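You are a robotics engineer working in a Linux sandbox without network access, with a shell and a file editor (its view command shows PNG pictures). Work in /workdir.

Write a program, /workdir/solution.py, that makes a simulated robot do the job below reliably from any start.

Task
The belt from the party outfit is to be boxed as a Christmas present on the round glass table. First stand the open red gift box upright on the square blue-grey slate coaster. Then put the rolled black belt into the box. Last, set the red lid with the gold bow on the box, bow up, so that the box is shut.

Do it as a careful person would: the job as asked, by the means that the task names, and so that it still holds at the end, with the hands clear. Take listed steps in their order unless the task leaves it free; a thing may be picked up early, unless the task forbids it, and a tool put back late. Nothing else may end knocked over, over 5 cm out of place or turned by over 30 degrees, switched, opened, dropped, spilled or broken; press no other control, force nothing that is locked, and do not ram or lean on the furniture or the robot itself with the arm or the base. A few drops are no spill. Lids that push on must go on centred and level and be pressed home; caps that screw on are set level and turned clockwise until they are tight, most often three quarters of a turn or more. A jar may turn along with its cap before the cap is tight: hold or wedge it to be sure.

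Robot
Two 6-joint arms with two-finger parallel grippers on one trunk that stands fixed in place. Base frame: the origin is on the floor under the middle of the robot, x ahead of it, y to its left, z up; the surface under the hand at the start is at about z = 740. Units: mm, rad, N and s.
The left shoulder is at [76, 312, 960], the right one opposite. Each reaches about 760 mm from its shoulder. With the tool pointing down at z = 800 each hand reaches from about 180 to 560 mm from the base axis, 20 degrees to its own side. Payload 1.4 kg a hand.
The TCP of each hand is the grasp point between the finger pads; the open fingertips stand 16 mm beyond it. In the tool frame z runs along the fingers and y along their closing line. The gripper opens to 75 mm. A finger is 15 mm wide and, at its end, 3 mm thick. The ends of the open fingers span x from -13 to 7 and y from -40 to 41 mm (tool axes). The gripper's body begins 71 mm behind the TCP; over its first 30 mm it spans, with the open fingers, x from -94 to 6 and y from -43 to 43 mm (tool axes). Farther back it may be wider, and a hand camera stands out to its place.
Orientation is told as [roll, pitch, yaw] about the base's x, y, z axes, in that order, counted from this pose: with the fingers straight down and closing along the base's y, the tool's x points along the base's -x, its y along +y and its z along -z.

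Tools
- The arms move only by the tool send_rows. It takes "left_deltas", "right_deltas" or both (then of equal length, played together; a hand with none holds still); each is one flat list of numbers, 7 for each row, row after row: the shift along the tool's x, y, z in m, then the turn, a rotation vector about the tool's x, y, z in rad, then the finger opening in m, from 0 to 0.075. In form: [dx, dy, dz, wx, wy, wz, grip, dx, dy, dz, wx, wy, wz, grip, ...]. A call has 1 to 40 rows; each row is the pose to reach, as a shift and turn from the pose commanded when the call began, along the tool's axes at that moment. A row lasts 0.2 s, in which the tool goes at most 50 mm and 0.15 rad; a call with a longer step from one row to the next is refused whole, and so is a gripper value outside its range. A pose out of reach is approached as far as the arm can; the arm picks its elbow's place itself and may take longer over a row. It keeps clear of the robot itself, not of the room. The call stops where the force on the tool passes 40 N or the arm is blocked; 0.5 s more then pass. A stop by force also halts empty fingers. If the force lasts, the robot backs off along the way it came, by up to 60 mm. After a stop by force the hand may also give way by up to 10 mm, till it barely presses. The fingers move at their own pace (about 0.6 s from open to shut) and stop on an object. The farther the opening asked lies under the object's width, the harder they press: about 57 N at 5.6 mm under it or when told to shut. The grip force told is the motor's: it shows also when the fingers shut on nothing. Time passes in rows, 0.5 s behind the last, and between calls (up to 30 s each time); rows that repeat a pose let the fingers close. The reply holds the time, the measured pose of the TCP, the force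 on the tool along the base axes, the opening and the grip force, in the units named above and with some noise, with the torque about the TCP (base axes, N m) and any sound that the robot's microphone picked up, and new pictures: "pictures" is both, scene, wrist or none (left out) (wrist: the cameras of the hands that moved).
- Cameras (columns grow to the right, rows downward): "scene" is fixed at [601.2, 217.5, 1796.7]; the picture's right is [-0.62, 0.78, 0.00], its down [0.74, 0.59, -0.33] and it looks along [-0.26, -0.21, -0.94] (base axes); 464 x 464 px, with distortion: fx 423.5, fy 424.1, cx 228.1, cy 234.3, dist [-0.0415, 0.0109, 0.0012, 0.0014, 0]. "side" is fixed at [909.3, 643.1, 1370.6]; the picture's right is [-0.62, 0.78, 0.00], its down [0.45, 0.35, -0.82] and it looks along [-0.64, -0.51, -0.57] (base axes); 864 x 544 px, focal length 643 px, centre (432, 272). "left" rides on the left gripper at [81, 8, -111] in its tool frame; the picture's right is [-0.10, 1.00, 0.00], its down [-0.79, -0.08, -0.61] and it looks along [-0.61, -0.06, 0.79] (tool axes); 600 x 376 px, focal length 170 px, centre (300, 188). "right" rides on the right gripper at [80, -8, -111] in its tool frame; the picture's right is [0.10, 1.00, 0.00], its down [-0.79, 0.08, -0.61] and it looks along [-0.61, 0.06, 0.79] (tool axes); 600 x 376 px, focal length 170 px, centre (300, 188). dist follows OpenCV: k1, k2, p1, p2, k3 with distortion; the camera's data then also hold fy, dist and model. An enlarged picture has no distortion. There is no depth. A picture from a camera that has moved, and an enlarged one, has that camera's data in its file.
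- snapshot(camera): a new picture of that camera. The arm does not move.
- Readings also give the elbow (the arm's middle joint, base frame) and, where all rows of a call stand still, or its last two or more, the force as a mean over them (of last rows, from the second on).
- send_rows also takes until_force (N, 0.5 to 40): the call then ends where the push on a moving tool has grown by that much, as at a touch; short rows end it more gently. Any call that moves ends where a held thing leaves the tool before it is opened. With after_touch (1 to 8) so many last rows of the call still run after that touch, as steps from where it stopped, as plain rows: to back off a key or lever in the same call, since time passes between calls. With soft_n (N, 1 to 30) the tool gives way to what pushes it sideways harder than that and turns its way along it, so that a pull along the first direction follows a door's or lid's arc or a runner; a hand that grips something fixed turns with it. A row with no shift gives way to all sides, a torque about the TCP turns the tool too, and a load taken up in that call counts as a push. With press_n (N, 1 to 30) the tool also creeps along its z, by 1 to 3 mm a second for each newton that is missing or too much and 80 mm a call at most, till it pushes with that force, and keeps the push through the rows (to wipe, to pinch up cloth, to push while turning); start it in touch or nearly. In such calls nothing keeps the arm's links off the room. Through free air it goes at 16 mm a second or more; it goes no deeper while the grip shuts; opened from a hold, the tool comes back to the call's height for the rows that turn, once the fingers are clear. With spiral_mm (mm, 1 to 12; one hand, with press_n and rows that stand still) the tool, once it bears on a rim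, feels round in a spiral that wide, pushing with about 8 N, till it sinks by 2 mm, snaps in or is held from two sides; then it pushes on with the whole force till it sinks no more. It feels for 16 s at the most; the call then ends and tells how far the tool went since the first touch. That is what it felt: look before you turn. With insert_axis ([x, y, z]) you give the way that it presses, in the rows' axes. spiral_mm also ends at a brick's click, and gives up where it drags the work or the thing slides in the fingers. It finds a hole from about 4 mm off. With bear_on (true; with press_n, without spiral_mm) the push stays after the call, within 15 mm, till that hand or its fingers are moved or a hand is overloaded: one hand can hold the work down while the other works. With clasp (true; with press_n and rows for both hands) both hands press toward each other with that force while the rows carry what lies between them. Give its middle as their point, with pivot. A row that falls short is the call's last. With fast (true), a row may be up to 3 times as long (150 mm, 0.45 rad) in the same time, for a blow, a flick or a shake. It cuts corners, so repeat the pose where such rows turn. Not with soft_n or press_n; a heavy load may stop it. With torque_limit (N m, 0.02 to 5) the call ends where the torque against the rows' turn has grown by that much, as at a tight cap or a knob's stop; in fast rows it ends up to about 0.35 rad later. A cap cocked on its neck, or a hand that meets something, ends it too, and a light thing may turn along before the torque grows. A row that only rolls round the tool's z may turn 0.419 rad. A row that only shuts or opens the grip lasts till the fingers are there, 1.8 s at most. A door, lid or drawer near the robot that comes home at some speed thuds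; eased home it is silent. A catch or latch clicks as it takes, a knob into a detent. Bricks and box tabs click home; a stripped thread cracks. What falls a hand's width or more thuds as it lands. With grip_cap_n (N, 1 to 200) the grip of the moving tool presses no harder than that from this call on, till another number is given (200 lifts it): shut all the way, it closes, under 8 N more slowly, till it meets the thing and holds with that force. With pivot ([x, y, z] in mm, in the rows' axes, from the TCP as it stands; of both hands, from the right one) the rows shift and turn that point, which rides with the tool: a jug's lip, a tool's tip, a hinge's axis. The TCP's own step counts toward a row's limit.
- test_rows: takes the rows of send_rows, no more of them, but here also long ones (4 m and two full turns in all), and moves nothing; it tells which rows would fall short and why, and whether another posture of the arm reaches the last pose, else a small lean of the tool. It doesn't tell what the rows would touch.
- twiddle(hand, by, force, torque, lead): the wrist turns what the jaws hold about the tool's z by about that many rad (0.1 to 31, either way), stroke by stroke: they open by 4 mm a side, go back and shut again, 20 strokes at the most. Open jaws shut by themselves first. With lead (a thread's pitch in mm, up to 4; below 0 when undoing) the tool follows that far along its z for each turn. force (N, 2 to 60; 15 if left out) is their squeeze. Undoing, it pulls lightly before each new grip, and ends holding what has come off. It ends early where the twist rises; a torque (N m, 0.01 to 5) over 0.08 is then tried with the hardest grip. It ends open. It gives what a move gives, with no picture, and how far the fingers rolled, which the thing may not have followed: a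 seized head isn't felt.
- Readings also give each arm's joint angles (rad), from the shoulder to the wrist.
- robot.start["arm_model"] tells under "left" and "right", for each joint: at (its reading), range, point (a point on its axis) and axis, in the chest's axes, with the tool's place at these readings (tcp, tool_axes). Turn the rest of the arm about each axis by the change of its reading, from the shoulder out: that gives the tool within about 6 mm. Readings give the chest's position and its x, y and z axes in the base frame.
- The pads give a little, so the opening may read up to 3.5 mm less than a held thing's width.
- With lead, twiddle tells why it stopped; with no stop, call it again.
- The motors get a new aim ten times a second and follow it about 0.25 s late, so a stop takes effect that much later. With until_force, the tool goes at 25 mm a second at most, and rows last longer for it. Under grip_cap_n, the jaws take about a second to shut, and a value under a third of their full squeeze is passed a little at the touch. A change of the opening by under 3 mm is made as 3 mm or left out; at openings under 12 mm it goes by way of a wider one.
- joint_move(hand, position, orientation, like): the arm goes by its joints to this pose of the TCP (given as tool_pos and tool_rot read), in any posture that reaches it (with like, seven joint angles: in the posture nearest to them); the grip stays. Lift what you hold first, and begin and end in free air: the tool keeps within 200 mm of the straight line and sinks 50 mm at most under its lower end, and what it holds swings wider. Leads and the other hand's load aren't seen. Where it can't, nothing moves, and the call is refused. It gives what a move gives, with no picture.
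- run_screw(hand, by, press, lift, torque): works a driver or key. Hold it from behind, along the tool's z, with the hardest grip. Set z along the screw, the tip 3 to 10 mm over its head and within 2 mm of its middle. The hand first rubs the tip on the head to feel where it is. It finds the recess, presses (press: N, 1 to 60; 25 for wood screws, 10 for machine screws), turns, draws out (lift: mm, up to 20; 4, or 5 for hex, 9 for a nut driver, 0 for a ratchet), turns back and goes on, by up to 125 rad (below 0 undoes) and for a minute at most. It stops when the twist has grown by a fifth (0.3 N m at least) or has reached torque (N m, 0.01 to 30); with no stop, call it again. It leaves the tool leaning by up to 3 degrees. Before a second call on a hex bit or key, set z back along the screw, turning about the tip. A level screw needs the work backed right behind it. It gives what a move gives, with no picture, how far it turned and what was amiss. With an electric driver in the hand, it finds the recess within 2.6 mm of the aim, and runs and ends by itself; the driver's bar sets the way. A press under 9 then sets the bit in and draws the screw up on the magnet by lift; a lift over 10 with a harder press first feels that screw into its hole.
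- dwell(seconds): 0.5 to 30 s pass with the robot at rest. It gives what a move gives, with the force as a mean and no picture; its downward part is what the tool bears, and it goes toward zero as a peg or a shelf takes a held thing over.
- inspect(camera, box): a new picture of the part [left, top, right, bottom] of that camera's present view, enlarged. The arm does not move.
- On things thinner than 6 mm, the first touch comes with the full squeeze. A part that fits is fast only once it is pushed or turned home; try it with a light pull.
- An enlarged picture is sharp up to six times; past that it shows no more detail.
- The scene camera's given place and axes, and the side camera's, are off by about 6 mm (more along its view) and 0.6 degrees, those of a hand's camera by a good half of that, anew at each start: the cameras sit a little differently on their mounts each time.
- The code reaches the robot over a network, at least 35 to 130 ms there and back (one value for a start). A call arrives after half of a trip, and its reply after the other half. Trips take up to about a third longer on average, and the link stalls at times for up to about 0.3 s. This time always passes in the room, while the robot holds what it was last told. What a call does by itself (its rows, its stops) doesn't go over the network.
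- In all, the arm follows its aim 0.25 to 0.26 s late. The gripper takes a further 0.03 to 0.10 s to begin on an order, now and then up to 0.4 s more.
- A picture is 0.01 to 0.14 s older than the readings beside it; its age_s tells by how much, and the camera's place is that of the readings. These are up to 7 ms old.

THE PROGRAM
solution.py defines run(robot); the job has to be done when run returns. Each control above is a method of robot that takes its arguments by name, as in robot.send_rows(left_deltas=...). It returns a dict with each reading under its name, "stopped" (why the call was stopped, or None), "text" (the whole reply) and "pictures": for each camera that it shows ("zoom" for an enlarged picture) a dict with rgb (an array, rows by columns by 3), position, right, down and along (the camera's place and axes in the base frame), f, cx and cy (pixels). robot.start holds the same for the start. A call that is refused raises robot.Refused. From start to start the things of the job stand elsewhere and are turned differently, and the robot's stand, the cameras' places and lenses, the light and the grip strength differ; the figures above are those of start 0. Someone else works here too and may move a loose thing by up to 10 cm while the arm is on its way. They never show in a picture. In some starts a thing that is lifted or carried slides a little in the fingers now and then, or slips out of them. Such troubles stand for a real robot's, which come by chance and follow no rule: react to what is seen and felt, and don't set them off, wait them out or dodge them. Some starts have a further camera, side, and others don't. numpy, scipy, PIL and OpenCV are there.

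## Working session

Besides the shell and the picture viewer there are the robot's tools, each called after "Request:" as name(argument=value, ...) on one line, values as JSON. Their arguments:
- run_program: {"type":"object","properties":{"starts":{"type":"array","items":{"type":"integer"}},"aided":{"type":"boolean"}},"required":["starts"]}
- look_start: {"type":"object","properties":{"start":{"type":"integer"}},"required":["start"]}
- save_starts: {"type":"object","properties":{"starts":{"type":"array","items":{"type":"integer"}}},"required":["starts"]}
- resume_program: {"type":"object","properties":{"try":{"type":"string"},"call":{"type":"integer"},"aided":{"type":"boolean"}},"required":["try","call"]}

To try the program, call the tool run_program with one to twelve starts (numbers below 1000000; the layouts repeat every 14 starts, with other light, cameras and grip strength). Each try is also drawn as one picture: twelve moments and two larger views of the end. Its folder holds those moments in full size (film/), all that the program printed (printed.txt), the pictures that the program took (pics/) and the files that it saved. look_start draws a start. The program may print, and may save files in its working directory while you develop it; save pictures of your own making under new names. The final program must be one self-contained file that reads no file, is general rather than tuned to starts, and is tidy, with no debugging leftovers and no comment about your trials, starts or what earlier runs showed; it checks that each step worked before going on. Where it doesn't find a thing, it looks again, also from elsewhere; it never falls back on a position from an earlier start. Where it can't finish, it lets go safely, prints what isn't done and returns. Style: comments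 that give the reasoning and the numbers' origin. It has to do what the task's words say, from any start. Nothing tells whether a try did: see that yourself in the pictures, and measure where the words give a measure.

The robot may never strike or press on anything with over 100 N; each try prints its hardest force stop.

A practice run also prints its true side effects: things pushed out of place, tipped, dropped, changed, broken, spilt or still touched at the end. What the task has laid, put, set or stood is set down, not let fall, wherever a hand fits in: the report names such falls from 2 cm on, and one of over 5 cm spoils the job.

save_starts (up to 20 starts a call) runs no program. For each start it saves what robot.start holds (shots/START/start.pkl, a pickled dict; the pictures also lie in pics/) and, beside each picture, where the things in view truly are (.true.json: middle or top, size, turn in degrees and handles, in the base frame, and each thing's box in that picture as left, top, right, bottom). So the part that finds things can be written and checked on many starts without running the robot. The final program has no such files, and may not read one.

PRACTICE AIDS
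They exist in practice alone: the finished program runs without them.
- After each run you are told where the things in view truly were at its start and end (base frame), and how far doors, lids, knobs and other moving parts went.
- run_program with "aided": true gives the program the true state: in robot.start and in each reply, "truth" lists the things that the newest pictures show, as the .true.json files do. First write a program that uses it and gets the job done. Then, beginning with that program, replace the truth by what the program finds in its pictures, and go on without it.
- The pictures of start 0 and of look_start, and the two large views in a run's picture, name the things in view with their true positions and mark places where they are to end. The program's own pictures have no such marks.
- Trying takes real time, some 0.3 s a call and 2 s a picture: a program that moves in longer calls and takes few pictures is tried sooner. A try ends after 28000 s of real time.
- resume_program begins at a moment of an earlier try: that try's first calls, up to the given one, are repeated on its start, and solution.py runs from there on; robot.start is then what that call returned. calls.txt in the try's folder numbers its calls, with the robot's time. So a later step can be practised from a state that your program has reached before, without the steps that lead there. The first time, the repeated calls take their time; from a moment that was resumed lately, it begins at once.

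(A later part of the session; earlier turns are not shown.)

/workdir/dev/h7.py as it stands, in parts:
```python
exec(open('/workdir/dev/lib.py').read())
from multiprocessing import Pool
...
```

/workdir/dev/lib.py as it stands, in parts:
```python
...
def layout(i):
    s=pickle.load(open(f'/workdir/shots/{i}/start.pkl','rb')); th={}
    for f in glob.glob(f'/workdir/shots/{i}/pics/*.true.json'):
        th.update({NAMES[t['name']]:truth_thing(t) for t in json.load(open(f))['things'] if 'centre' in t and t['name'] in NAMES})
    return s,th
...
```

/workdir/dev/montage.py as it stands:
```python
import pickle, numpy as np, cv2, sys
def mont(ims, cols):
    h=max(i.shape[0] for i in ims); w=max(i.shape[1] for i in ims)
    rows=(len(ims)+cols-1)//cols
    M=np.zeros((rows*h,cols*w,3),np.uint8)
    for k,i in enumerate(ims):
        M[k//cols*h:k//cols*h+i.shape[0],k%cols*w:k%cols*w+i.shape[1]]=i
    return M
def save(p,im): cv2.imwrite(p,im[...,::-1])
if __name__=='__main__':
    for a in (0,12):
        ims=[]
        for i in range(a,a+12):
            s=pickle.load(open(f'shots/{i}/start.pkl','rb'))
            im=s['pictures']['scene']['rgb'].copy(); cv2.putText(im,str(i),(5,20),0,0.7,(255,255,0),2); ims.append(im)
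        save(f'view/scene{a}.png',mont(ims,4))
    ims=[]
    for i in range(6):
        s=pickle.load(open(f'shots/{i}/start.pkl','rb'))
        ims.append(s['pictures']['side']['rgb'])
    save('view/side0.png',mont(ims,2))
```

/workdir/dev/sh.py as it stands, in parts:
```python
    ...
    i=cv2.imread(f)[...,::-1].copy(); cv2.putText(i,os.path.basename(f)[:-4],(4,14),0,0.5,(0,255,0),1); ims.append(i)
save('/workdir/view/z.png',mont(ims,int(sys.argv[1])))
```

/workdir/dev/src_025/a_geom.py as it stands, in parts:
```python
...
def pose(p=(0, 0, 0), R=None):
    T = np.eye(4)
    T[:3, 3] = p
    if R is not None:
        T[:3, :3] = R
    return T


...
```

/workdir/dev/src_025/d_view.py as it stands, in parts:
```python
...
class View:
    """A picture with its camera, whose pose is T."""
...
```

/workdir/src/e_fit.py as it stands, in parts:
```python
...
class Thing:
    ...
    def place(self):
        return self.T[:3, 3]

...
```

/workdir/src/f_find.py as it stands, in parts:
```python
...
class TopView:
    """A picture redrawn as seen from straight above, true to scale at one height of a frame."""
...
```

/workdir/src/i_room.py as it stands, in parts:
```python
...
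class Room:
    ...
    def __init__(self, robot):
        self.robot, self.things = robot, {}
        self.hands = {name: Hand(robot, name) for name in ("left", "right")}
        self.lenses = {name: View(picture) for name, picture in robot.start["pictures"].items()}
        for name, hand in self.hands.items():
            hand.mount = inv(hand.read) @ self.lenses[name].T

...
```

Request:
run_program(starts=[38,30], aided=true)

```text
start 38: the program ran to its end; ended at 310 s after 240 calls; force stops 0; side effects: none; picture: runs/026_start38/film.png
truly, at the start (base frame, mm): gift box middle [612.0, 170.0, 788.0], turned 56.0 degrees; slate coaster middle [416.0, 126.0, 742.0], turned 0.0 degrees; rolled belt middle [378.0, -206.0, 759.0], turned -47.0 degrees; gift box top [612.0, 170.0, 744.0], turned 56.0 degrees; gift box lid middle [727.0, -45.0, 766.0], turned -148.0 degrees
truly, at the end (base frame, mm): gift box middle [416.0, 129.0, 793.0], turned 51.0 degrees; slate coaster middle [416.0, 126.0, 742.0], turned 0.0 degrees; rolled belt middle [419.0, 123.0, 767.0], turned -88.0 degrees; gift box top [416.0, 129.0, 748.0], turned 51.0 degrees; gift box lid middle [417.0, 130.0, 841.0], turned -129.0 degrees
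   !! moved 19 box [612.0, 170.0, 788.0] [637.0, 101.0, 789.0] yaw 56.0 57.0 tilt 0 [[188.0, 439.0, 991.0], [191.0, -440.0, 991.0]
Setback: the box is not where it was.
   !! moved 72 belt [378.0, -206.0, 759.0] [415.0, -153.0, 759.0] yaw -47.0 -52.0 tilt 1 [[193.0, 424.0, 989.0], [356.0, -194.0, 8
   !! 95 stopped in row 19 (right hand): the force on the tool changed by as much as was asked; the commanded pose now lies on the
   !! moved 155 lid [727.0, -45.0, 766.0] [675.0, -40.0, 766.0] yaw -148.0 -142.0 tilt 0 [[191.0, 426.0, 989.0], [645.0, -37.0, 81
Done: the belt is in the shut box, which stands on the coaster.

start 30: the program ran to its end; ended at 331 s after 252 calls; force stops 0; side effects: none; picture: runs/026_start30/film.png
truly, at the start (base frame, mm): gift box middle [580.0, 236.0, 788.0], turned 127.0 degrees; slate coaster middle [463.0, 52.0, 742.0], turned 61.0 degrees; rolled belt middle [467.0, -235.0, 759.0], turned -113.0 degrees; gift box top [580.0, 236.0, 744.0], turned 127.0 degrees; gift box lid middle [701.0, -30.0, 766.0], turned -139.0 degrees
truly, at the end (base frame, mm): gift box middle [462.0, 52.0, 793.0], turned 130.0 degrees; slate coaster middle [463.0, 52.0, 742.0], turned 60.0 degrees; rolled belt middle [464.0, 53.0, 767.0], turned -9.0 degrees; gift box top [462.0, 52.0, 748.0], turned 130.0 degrees; gift box lid middle [462.0, 52.0, 841.0], turned -141.0 degrees
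   !! moved 93 belt [467.0, -235.0, 759.0] [468.0, -170.0, 759.0] yaw -113.0 -117.0 tilt 1 [[179.0, 457.0, 981.0], [462.0, -217.0,
   !! 115 stopped in row 19 (right hand): the force on the tool changed by as much as was asked; the commanded pose now lies on th
   !! moved 173 lid [701.0, -30.0, 766.0] [655.0, -44.0, 766.0] yaw -139.0 -124.0 tilt 0 [[179.0, 457.0, 981.0], [621.0, -28.0, 81
Done: the belt is in the shut box, which stands on the coaster.
```

```bash
cd /workdir && for s in 38 30; do echo == $s; awk '/FORCE slide belt/{p=1} p' runs/026_start$s/log.txt | cut -c1-215 | grep -v "examine" | awk '/FORCE/{n=34} /look_at_lid/{print} n>0{print; n--}' | grep -v -E "find (lid|box)"; done | head -230
```

```text
== 38
FORCE slide belt [ 359.4 -193.5  740. ] y-45.2 t0.0
 65 go r err [-0.7 -0.9 -0.3] 0.3 F[-4.3 -2.1  1.3]
 67 sight r dE [-6.4 -0.4 -0.8] 1.4 E [-6.4 -0.4 -0.8] [-1.   0.5  0.8] | lid:19of27/0of0 box:94of109/0of0 bel:132of161/200of222 coa:4of7/0of0 sp [1.1 1.1 0.4 0.1 0.2 0.2]
 68 go r err [ 0.5  0.3 -0.2] 0.1 F[-0.2 -0.9  1.2]
 70 sight r dE [-0.7 -0.   0.1] 0.3 E [-7.1 -0.4 -0.7] [-1.   0.7  0.9] | lid:18of23/0of0 box:83of87/0of0 bel:133of167/198of217 coa:4of7/0of0 sp [1.1 1.5 0.4 0.2 0.2 0.2]
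 71 grip r to 0.0 w0.0 z817.8
   !! moved 72 belt [378.0, -206.0, 759.0] [415.0, -153.0, 759.0] yaw -47.0 -52.0 tilt 1 [[193.0, 424.0, 989.0], [356.0, -194.0, 818.0]]
 72 go r err [-0.  -5.5  2.2] 1.1 F[-4.  -3.9  2.7]
 73 go r err [ 0.3  0.2 -2.1] 0.4 F[ 0.4 -1.9 -2.2]
   expected [ 398.4 -124.8  740. ] y-45.4 t0.0
 74 go r err [0.8 2.4 1.1] 0.5 F[ 0.5  0.9 -2.3]
 77 find belt [ 397.8 -137.9  740. ] y-50.9 t0.0 true [415.0, -152.0, 759.0] y-51.0 t1 foot 739.0
FORCE relay belt
 77 choose belt NONE
 77 choose belt right c1.6 pitch 25 m1.09/1.26 skew 0 seat [440. -70. 740.] y-90.0 t0.0
 78 go r err [ 1.5 -0.5  1.2] 0.3 F[ 0.2 -0.5  2.6]
 80 sight r dE [ 0.2 -0.5 -0.1] 1.2 E [-7.5 -1.5 -0.4] [ 0.1 -0.6  0.4] | lid:126of162/0of0 box:89of96/0of0 bel:195of207/245of264 coa:0of5/0of0 sp [1.6 1.1 0.4 0.2 0.1 0.3]
 80 choose belt right c1.6 pitch 25 m1.10/1.25 skew 0 seat [440. -70. 740.] y-90.0 t0.0
 81 go r err [0.8 0.7 1.3] 0.2 F[-0.6  0.4  2.4]
 83 sight r dE [ 0.2  1.5 -0.1] 0.5 E [-7.3  0.1 -0.4] [-0.1 -0.9 -0. ] | lid:101of144/0of0 box:76of91/0of0 bel:188of207/232of258 coa:1of7/0of0 sp [1.6 1.2 0.3 0.2 0.1 0.3]
 84 go r err [-1.5 -0.5 -1. ] 0.2 F[-3.3  0.2  1. ]
 85 go r err [-1.3 -0.9 -1. ] 0.3 F[-4.   0.2  0.7]
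 86 go r err [ 0.6 -0.2 -0.2] 0.1 F[-3.8 -0.5 -0.3]
 87 go r err [ 0.6 -0.2  1.6] 0.1 F[-0.2  0.8  1.8]
 88 grip r to 0.0 w34.6 z776.3
 89 check_load d [ 0.2 -0.6 -0.7] [-0.3 -0.3  0.4] w34.6 | bel:205of225 [ 398.2 -140.2  739.8] y-51.2 t0.3 true [417.0, -153.0, 759.0] y-51.0 t1 foot 739.0
 90 go r err [-2.3 -1.5 -5.5] 1.0 F[ 1.5  1.5 -5.7]
 91 check_load d [-0. -0.  0.] [-0.   0.1  0.1] w34.6 | bel:212of225 box:1of21 [ 395.3 -141.9  759.6] y-51.2 t1.2 true [413.0, -154.0, 778.0] y-51.0 t2 foot 757.0
 92 go r err [-4.4 -4.2 -5.4] 1.4 F[-2.9 -2.9 -1.8]
 93 check_load d [ 0.   0.1 -0. ] [ 0.1 -0.1  0. ] w34.6 | bel:195of225 box:0of14 [434.8 -74.7 759.5] y-89.7 t1.4 true [443.0, -93.0, 778.0] y-89.0 t2 foot 756.0
 94 go r err [-3.3 -2.3 -3.6] 1.2 F[ 0.5 -0.9  1.1]
   !! 95 stopped in row 19 (right hand): the force on the tool changed by as much as was asked; the commanded pose now lies on the row's line, as far along as the tool got ["right joints allow a turn about the tool'
 97 grip r to 44.0 w44.5 z777.3
 98 go r err [-1.6 -1.  -3.7] 0.6 F[-0.6 -0.9 -2.6]
 99 track True belt [440.4 -70.8 741.3] y-89.9 t1.2 true [447.0, -89.0, 759.0] y-89.0 t1 foot 739.0 | bel:180of206 box:24of183
100 go r err [-0.2 -0.  -0.4] 0.2 F[-0.3 -0.5 -2.2]
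101 go r err [0.1 0.7 2. ] 0.9 F[-0.2  3.5 -1.6]
104 find belt [440.1 -71.6 740. ] y-89.5 t0.0 true [447.0, -89.0, 759.0] y-89.0 t1 foot 739.0
104 choose belt left c3.5 pitch 25 m0.79/0.87 skew 0 seat [412.6 138.6 748. ] y-92.6 t0.0
105 go l err [-2.6 -1.   4.1] 0.5 F[-4.5  5.9  0.7]
107 sight l dE [0.1 1.7 1.8] 0.6 E [  1.3  21.2 -15.4] [0.8 6.3 2.2] | lid:145of190/13of18 box:16of16/0of0 bel:173of180/237of258 sp [0.8 0.4 0.4 0.2 0.1 0.1]
107 choose belt left c3.5 pitch 25 m0.79/0.88 skew 0 seat [412.6 138.6 748. ] y-92.6 t0.0
108 go l err [-2.  -1.   0.4] 0.3 F[ 0.9 -0.1  1.9]
110 sight l dE [1.  0.1 0.2] 0.3 E [  2.1  21.6 -15.2] [0.7 6.6 2.2] | lid:130of185/18of19 box:11of11/0of0 bel:176of186/229of245 sp [1.  0.5 0.4 0.2 0.1 0.1]
FORCE slide lid [719.5 -45.8 740.1] y31.7 t0.0
148 go r err [ 0.8 -1.   3.4] 0.2 F[5.8 1.5 0.5]
150 sight r dE [ 1.7 -3.1 -1.1] 0.8 E [-5.5 -2.9 -0.5] [-0.4  0.2  0.5] | lid:143of178/146of178 sp [3.  3.5 0.5 0.2 0.2 1.6]
151 go r err [-1.2 -0.3 -0.4] 0.2 F[4.7 2.6 0. ]
153 sight r dE [-0.8 -0.6  0.3] 0.2 E [-6.3 -3.6 -0.2] [-0.3  0.3  0.6] | lid:138of171/132of171 sp [3.  3.6 0.4 0.2 0.2 1.6]
154 grip r to 0.0 w0.0 z816.4
   !! moved 155 lid [727.0, -45.0, 766.0] [675.0, -40.0, 766.0] yaw -148.0 -142.0 tilt 0 [[191.0, 426.0, 989.0], [645.0, -37.0, 816.0]]
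155 go r err [5.1 0.8 3.8] 1.0 F[ 5.6  1.9 -1.4]
156 go r err [-1.2 -0.4 -4.1] 0.2 F[ 6.1  1.8 -3.6]
   expected [639.5 -45.8 740.1] y31.7 t0.0
157 go r err [-0.4  1.9  0.6] 0.3 F[ 2.4  0.8 -0.9]
FORCE relay lid
162 choose lid NONE
162 choose lid right c2.2 pitch 50 m0.35/1.08 skew 10 seat [510. -70. 740.] y30.0 t0.0
163 go r err [ 0.3 -1.6  4.1] 0.4 F[-1.1 -0.9  1.2]
165 sight r dE [-0.3 -0.4 -0.5] 0.5 E [-6.7 -4.  -0.5] [-0.3 -0.1  0.2] | lid:130of146/129of146 sp [3.  3.  0.3 0.2 0.2 1.6]
165 choose lid right c2.3 pitch 55 m0.41/1.00 skew 0 seat [510. -70. 740.] y30.0 t0.0
166 go r err [-2.8  0.7  0.1] 0.7 F[-4.9 -1.5  1.8]
168 sight r dE [-0.1  3.2  0.5] 0.4 E [-7.  -0.9  0.1] [-0.5  0.1 -0. ] | lid:136of163/139of163 box:42of42/0of0 sp [2.1 2.3 0.3 0.2 0.1 0.6]
169 go r err [-1.1 -0.1 -2. ] 0.2 F[-7.8 -2.6  1.7]
170 go r err [-1.  -0.5 -2. ] 0.3 F[-8.  -2.6  1.1]
171 go r err [0.9 0.2 1.6] 0.2 F[-2.9 -0.7 -0.3]
172 go r err [1.1 0.1 1. ] 0.2 F[-0.5  0.9 -0.1]
173 go r err [-1.  -1.1  1. ] 0.3 F[-3.3 -1.2  1.3]
174 grip r to 0.0 w16.6 z790.2
175 check_load d [ 1.6  0.1 -2.4] [-0.1  0.1  0. ] w16.6 | lid:109of124 [669.  -41.5 739.8] y38.8 t0.1 true [675.0, -40.0, 766.0] y-141.0 t0 foot 740.0
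176 go r err [ -3.7  -1.5 -11.6] 1.1 F[ 8.3  3.4 -4.3]
177 go r err [-1.2  0.9 -0.8] 0.5 F[ 8.9  3.8 -4.7]
178 check_load d [ 0.1  0.1 -0.1] [0.  0.  0.2] w16.6 | lid:107of124 [667.5 -40.7 763.9] y39.1 t0.6 true [673.0, -41.0, 788.0] y-141.0 t1 foot 761.0
179 go r err [-0.6 -1.7  1.8] 0.3 F[ 6.4  1.7 -3.5]
180 check_load d [-0.5  0.2  0.2] [-0.1  0.1 -0.2] w16.6 | lid:95of109 box:43of63 [508.7 -71.8 767. ] y29.8 t0.3 true [516.0, -72.0, 794.0] y-150.0 t0 foot 768.0
182 watch_load r dE [0.  0.3 2.3] 0.8 E [-7.2 -0.9  2.1] [ 0.1 -0.1 -0.6] | lid:122of131/94of109 box:14of17/47of63 sp [0.8 0.3 1.1 0.4 0.4 0.2]
      load [509.3 -71.9 769.2] y29.7 t0.7 true [516.0, -72.0, 794.0] y-150.0 t0 foot 768.0
183 go r err [-1.6 -1.5 -1.1] 0.6 F[-3.7 -1.2  1.9]
184 go r err [-1.3  0.  -0.7] 0.4 F[-5.7 -2.   3.9]
185 go r err [-0.5 -0.6 -1.1] 0.3 F[-1.7  0.1  3. ]
186 go r err [0.2 1.4 1.1] 0.1 F[ 2.1  1.7 -2.6]
188 watch_load r dE [-0.4  0.5  0.3] 0.3 E [-7.6 -0.4  2.5] [ 0.1 -0.4 -0.6] | lid:122of131/96of111 box:11of15/52of66 sp [0.8 0.3 1.1 0.4 0.4 0.2]
      load [510.1 -67.9 753.4] y30.2 t0.4 true [517.0, -68.0, 778.0] y-150.0 t1 foot 751.0
189 go r err [1.2 0.4 4.5] 0.5 F[-0.7  0.1  2.7]
190 grip r to 50.0 w49.6 z790.9
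191 go r err [-1.  -0.4 -2.5] 0.2 F[-0.1 -0.1 -3.1]
192 track True lid [512.6 -69.8 741.2] y30.4 t0.8 true [518.0, -68.0, 766.0] y-150.0 t0 foot 740.0 | lid:135of169 box:45of128
193 go r err [-0.1 -0.5 -0.5] 0.2 F[-1.2  0.2 -2.9]
194 go r err [0.2 1.7 0.1] 0.3 F[ 2.  -2.7 -0.2]
239 look_at_lid rel [ 0.6 -0.3 71.3] y-0.3 t0.3 | lid:97of116/92of116 box:64of64/64of64 true [417.0, 130.0, 841.0] y-129.0 t0 foot 815.0
== 30
FORCE slide belt [ 468.9 -217.4  740. ] y-116.2 t0.0
 86 go r err [-0.9 -0.3  0.5] 0.2 F[-4.2 -0.9  1.5]
 88 sight r dE [-3.4  0.7 -2.7] 1.4 E [-3.4  0.7 -2.7] [1.  0.8 0.4] | lid:47of49/0of0 box:155of160/0of0 bel:177of205/237of264 sp [1.  0.6 0.3 0.1 0.1 0.2]
 89 go r err [-0.1 -0.1 -0.2] 0.5 F[2.8 2.3 2.5]
 91 sight r dE [-1.6  1.9 -1.3] 0.2 E [-5.1  2.7 -4.1] [1.  0.8 0.2] | lid:39of39/0of0 box:149of156/0of0 bel:179of207/247of262 sp [1.2 0.7 0.3 0.1 0.1 0.2]
 92 grip r to 0.0 w0.0 z815.6
   !! moved 93 belt [467.0, -235.0, 759.0] [468.0, -170.0, 759.0] yaw -113.0 -117.0 tilt 1 [[179.0, 457.0, 981.0], [462.0, -217.0, 816.0]]
 93 go r err [ 0.7 -3.5  1. ] 0.6 F[-3.5 -2.1  1. ]
 94 go r err [-0.6  0.4 -2.2] 0.2 F[ 0.5 -0.4 -2.8]
   expected [ 468.6 -138.2  739.9] y-113.0 t0.0
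 95 go r err [-0.7  0.5  1.6] 0.4 F[-0.2  0.  -0.3]
 98 find belt [ 470.7 -152.1  740. ] y-119.3 t0.0 true [468.0, -169.0, 759.0] y-117.0 t1 foot 739.0
FORCE relay belt
 98 choose belt NONE
 98 choose belt right c2.0 pitch 25 m1.17/1.09 skew 0 seat [ 440. -140.  740.] y-90.0 t0.0
 99 go r err [-3.  -1.  -0.8] 0.4 F[-1.9 -1.8  0.8]
101 sight r dE [ 0.9 -2.   1.3] 0.3 E [-3.8  0.4 -2.6] [1.3 0.1 0.4] | lid:80of84/0of0 box:110of115/0of0 bel:195of208/251of264 sp [0.8 0.7 0.4 0.1 0.1 0.2]
101 choose belt right c2.0 pitch 25 m1.17/1.09 skew 0 seat [ 440. -140.  740.] y-90.0 t0.0
102 go r err [-0.3  0.4 -0.3] 0.1 F[ 1.9 -0.1  2.7]
104 sight r dE [0.1 0.6 0.2] 0.1 E [-3.9  1.  -2.4] [1.2 0.2 0.3] | lid:65of72/0of0 box:102of111/0of0 bel:191of207/241of256 sp [0.7 0.6 0.3 0.1 0.1 0.2]
105 go r err [-0.2  0.1 -0.6] 0.3 F[2.1 0.9 1. ]
106 go r err [-1.1 -0.1  0.4] 0.3 F[2.  0.3 0.7]
107 grip r to 0.0 w34.9 z775.8
108 check_load d [ 0.1 -0.1 -0.5] [ 0.1 -0.6  0.6] w34.9 | bel:197of225 [ 470.4 -153.7  739.6] y-116.1 t0.5 true [468.0, -169.0, 759.0] y-116.0 t1 foot 739.0
109 go r err [-7.1 -2.2 -9.4] 1.8 F[-0.1  1.  -6. ]
110 go r err [-0.9 -0.3 -0.6] 0.6 F[-1.5 -0.8 -4.2]
111 check_load d [ 0.1 -0.1  0. ] [-0.1 -0.1 -0.1] w34.9 | bel:201of225 [ 469.  -154.2  763.9] y-116.3 t1.0 true [466.0, -170.0, 782.0] y-116.0 t1 foot 761.0
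112 go r err [-5.1 -3.3 -6.7] 1.7 F[ 3.4  0.9 -2.9]
113 check_load d [ 0.2 -0.1  0.1] [ 0.  -0.1 -0.1] w34.9 | bel:200of225 box:0of19 [ 433.9 -144.   758.3] y-90.4 t1.7 true [440.0, -163.0, 776.0] y-90.0 t2 foot 755.0
114 go r err [-4.4 -1.8 -3.6] 1.0 F[-2.5  0.5  0.3]
   !! 115 stopped in row 19 (right hand): the force on the tool changed by as much as was asked; the commanded pose now lies on the row's line, as far along as the tool got ["right joints allow a turn about the tool
117 grip r to 44.0 w44.7 z776.5
118 go r err [-1.1 -0.7 -3.5] 0.3 F[ 0.5 -0.3 -1.6]
119 track True belt [ 438.3 -141.7  740.7] y-88.3 t0.5 true [443.0, -160.0, 759.0] y-89.0 t1 foot 739.0 | bel:185of208 box:70of178
120 go r err [-0.4 -0.3  0.2] 0.2 F[-0.5 -0.5 -2.7]
121 go r err [-0.8  2.1  0.6] 0.2 F[ 0.6  1.2 -1.7]
124 find belt [ 437.6 -141.3  740. ] y-91.2 t0.0 true [443.0, -160.0, 759.0] y-89.0 t1 foot 739.0
124 choose belt right c3.5 pitch 25 m0.85/0.80 skew 0 seat [443.   57.6 747.9] y-11.5 t0.0
125 go r err [-0.8 -1.3 -0.7] 0.4 F[-1.6 -2.   0.3]
127 sight r dE [ 0.7 -2.8  0.1] 0.5 E [-2.3 -2.4 -1.6] [ 0.5 -1.2  0.2] | lid:138of167/0of0 box:41of41/0of0 bel:173of184/244of259 sp [0.7 0.3 0.4 0.2 0.1 0.1]
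127 choose belt right c3.5 pitch 25 m0.90/0.78 skew 0 seat [443.   57.6 747.9] y-11.5 t0.0
128 go r err [-0.6  0.5 -0.5] 0.4 F[0.6 0.  1.9]
130 sight r dE [-0.2 -0.2 -0.2] 0.1 E [-2.6 -2.6 -1.8] [ 0.5 -1.2  0.3] | lid:126of158/0of0 box:37of38/0of0 bel:172of186/235of246 sp [0.7 0.3 0.4 0.2 0.1 0.1]
131 go r err [-1.9 -1.  -1.3] 0.5 F[ 0.7 -0.8  2.4]
FORCE slide lid [694.1 -27.2 740.1] y40.9 t0.0
166 go r err [0.5 0.9 1.6] 0.4 F[-10.   -4.3  -0.1]
168 sight r dE [ 1.3 -0.6  1.1] 0.2 E [-5.1  2.6 -4.6] [1.  1.  0.5] | lid:154of187/154of187 box:60of62/0of0 sp [1.1 1.5 0.2 0.2 0.1 0.8]
169 go r err [-0.3 -0.4  0.3] 0.4 F[ 0.4 -0.9  2.4]
171 sight r dE [0.2 0.  0.2] 0.1 E [-5.   2.6 -4.4] [1.  1.  0.6] | lid:140of177/142of177 box:50of50/0of0 sp [1.  1.5 0.2 0.2 0.1 0.7]
172 grip r to 0.0 w0.0 z815.9
   !! moved 173 lid [701.0, -30.0, 766.0] [655.0, -44.0, 766.0] yaw -139.0 -124.0 tilt 0 [[179.0, 457.0, 981.0], [621.0, -28.0, 816.0]]
173 go r err [3.9 3.5 3.5] 1.1 F[ 4.4  3.3 -1.1]
174 go r err [-1.4 -1.1 -5.3] 0.6 F[-2.8 -1.  -4.1]
   expected [624.9 -67.3 739.9] y41.0 t0.1
175 go r err [-1.1  0.3  2.3] 0.7 F[ 3.6 -0.8  2.7]
FORCE relay lid
180 choose lid NONE
180 choose lid right c2.5 pitch 50 m0.42/0.64 skew 10 seat [ 370. -140.  740.] y-30.0 t0.0
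181 go r err [ 0.6 -0.9  2.3] 0.2 F[-2.2 -0.4 -1. ]
183 sight r dE [-0.1  0.4 -0.2] 0.4 E [-4.8  3.8 -5.5] [0.3 1.7 1. ] | lid:125of144/124of144 box:106of109/84of85 sp [1.  1.6 0.3 0.1 0.1 0.6]
183 choose lid right c2.5 pitch 50 m0.42/0.63 skew 10 seat [ 370. -140.  740.] y-30.0 t0.0
184 go r err [ 0.3 -1.   1.3] 0.5 F[-1.7  0.1  1.9]
186 sight r dE [-0.8  1.   0.2] 0.1 E [-5.7  4.8 -5.2] [0.3 1.8 1. ] | lid:143of159/141of159 box:65of65/52of52 sp [1.1 1.8 0.3 0.2 0.1 0.7]
187 go r err [-1.   0.2  0.1] 0.2 F[-2.7 -0.1  2.1]
188 go r err [-2.4 -0.8 -3.2] 0.7 F[-9.8 -2.1  2.1]
189 grip r to 0.0 w16.7 z785.1
190 check_load d [0.9 0.1 4.3] [ 0.2 -0.7  1. ] w16.7 | lid:149of160 box:36of36 [646.6 -42.6 740.6] y48.5 t0.4 true [652.0, -44.0, 767.0] y-132.0 t0 foot 740.0
191 go r err [ -3.7  -1.5 -11.9] 1.3 F[-0.8  0.5 -2.8]
192 go r err [0.2 0.2 0.4] 0.2 F[ 4.6  1.7 -1.7]
193 check_load d [-0.9  0.3  0.3] [-0.2  0.3 -0.1] w16.7 | lid:138of153 box:15of34 [645.9 -42.9 766.3] y48.5 t0.1 true [652.0, -44.0, 791.0] y-132.0 t0 foot 764.0
195 go r err [-1.2 -0.4 -1. ] 0.6 F[-0.3  0.4  3. ]
196 check_load d [ 0.1 -0.1  0. ] [ 0.  -0.   0.1] w16.7 | lid:135of151 box:0of39 [ 368.5 -140.5  764. ] y-29.7 t0.5 true [378.0, -144.0, 791.0] y150.0 t1 foot 764.0
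198 watch_load r dE [ 4.5 -1.6  2.6] 0.5 E [ 0.3 -1.2  2.3] [ 1.4 -1.  -0.5] | lid:120of133/135of151 box:0of0/31of37 sp [0.9 0.6 2.1 0.6 0.9 0.3]
      load [ 373.4 -141.9  766.7] y-29.7 t0.1 true [378.0, -144.0, 791.0] y150.0 t1 foot 764.0
199 go r err [-0.8 -0.9 -1.5] 0.2 F[ 1.6 -0.6  1.5]
200 go r err [-0.5  0.  -0.5] 0.2 F[ 2.   2.8 -2.2]
202 watch_load r dE [0.3 0.1 0.2] 0.3 E [ 0.6 -1.1  2.5] [ 1.2 -0.8 -0.5] | lid:113of123/135of152 box:0of0/35of42 sp [0.9 0.6 2.1 0.5 0.8 0.3]
      load [ 369.3 -139.6  751.7] y-30.1 t0.5 true [374.0, -141.0, 776.0] y150.0 t1 foot 748.0
203 go r err [-1.2 -0.7  4.6] 0.8 F[-1.5 -1.   7.3]
204 grip r to 50.0 w50.3 z786.2
205 go r err [-0.6 -0.5 -1.1] 0.2 F[ 0.9 -0.5 -2.6]
206 track True lid [ 367.9 -142.4  742.3] y-29.2 t0.9 true [373.0, -144.0, 766.0] y150.0 t0 foot 740.0 | lid:152of172 box:35of74
207 go r err [0.3 0.  0.3] 0.3 F[ 0.2  1.  -3.6]
208 go r err [ 0.2 -0.   0.1] 0.5 F[ 1.1 -0.3 -0.9]
210 choose lid right c1.2 pitch 30 m0.80/0.79 skew 0 seat [454.   52.6 815. ] y41.5 t0.0
211 go r err [-2.5 -0.6 -1.8] 0.5 F[-2.5 -2.8  1.7]
213 sight r dE [-2.5 -1.  -3.1] 0.8 E [-2.2 -2.4 -1.1] [ 1.1 -1.   0.3] | lid:156of184/154of184 box:142of147/27of28 sp [1.3 0.7 0.3 0.1 0.2 0.5]
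251 look_at_lid rel [-0.4 -0.2 71.5] y-0.6 t0.4 | lid:108of120/111of122 box:64of64/64of64 true [462.0, 52.0, 841.0] y-141.0 t0 foot 815.0
```

View /workdir/runs/026_start38/film.png

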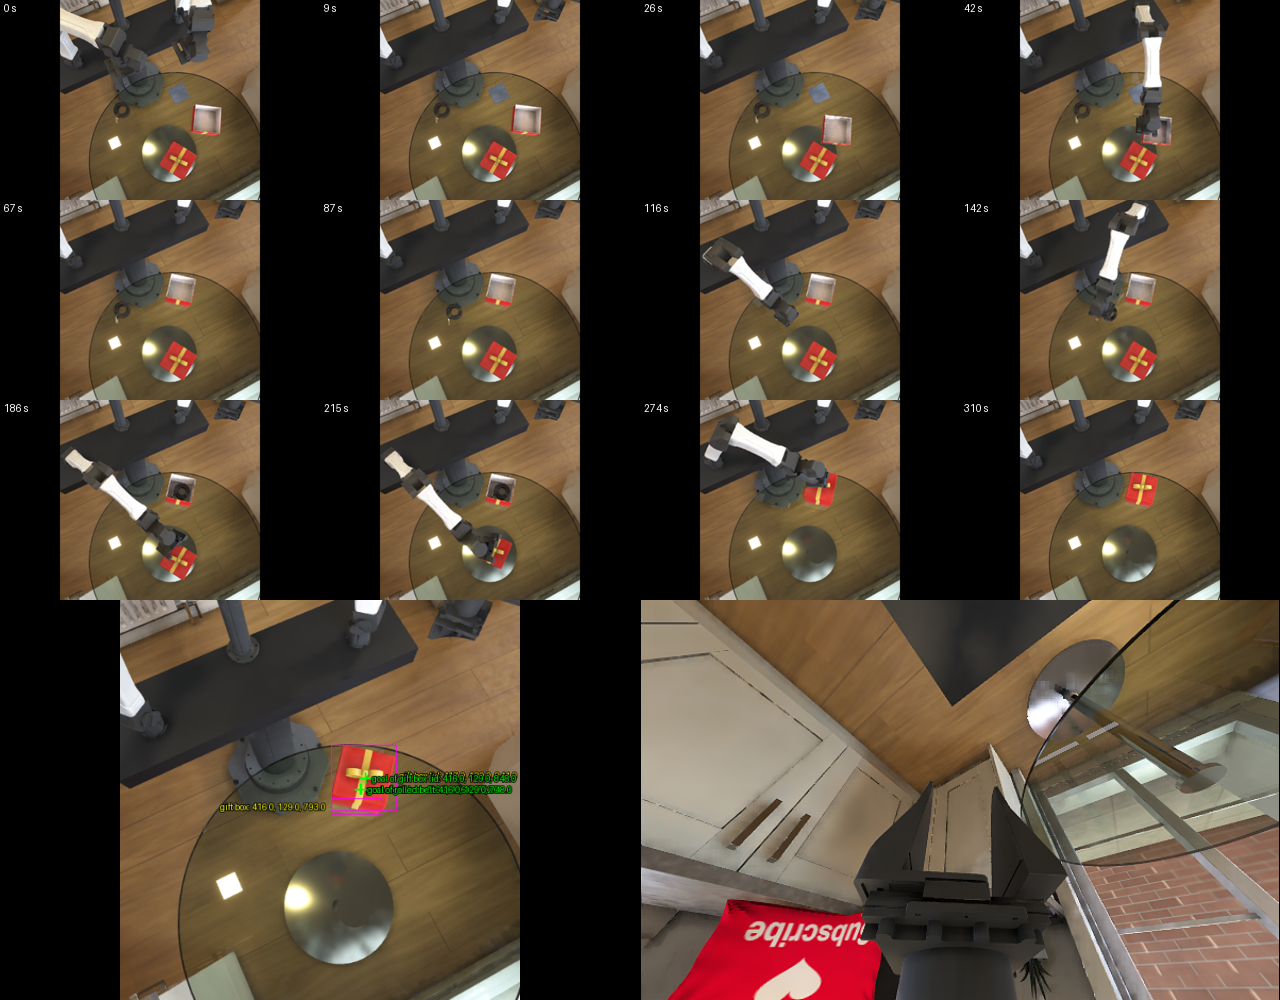

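```bash
cd /workdir && cat > dev/h8.py <<'E'
exec(open('/workdir/dev/lib.py').read())
ims=[]
for i in range(14):
    s,th=layout(i); v=View(s['pictures']['scene']); top=TopView(v,pose([0,0,740]),0,(150,950),(-450,450),2.0)
    im=np.ascontiguousarray(np.clip(top.rgb*top.shown[...,None]*1.3,0,255).astype(np.uint8))
    P=lambda x,y:(int((x-150)/2),int((y+450)/2))
    for x,y in product((370,440,510),range(-210,211,70)): cv2.circle(im,P(x,y),2,(0,255,0),-1)
    h=cv2.convexHull(np.int32([P(*t.place[:2]) for t in th.values()])); cv2.polylines(im,[h],True,(0,255,255),1)
    cv2.putText(im,str(i),(5,25),0,0.8,(255,255,0),2); ims.append(im)
ims.append(ims[0]*0)
cv2.imwrite('/workdir/view/z.png',np.vstack([np.hstack(ims[k:k+5]) for k in (0,5,10)])[...,::-1])
E
python3 dev/h8.py
```

```text
(no output)
```

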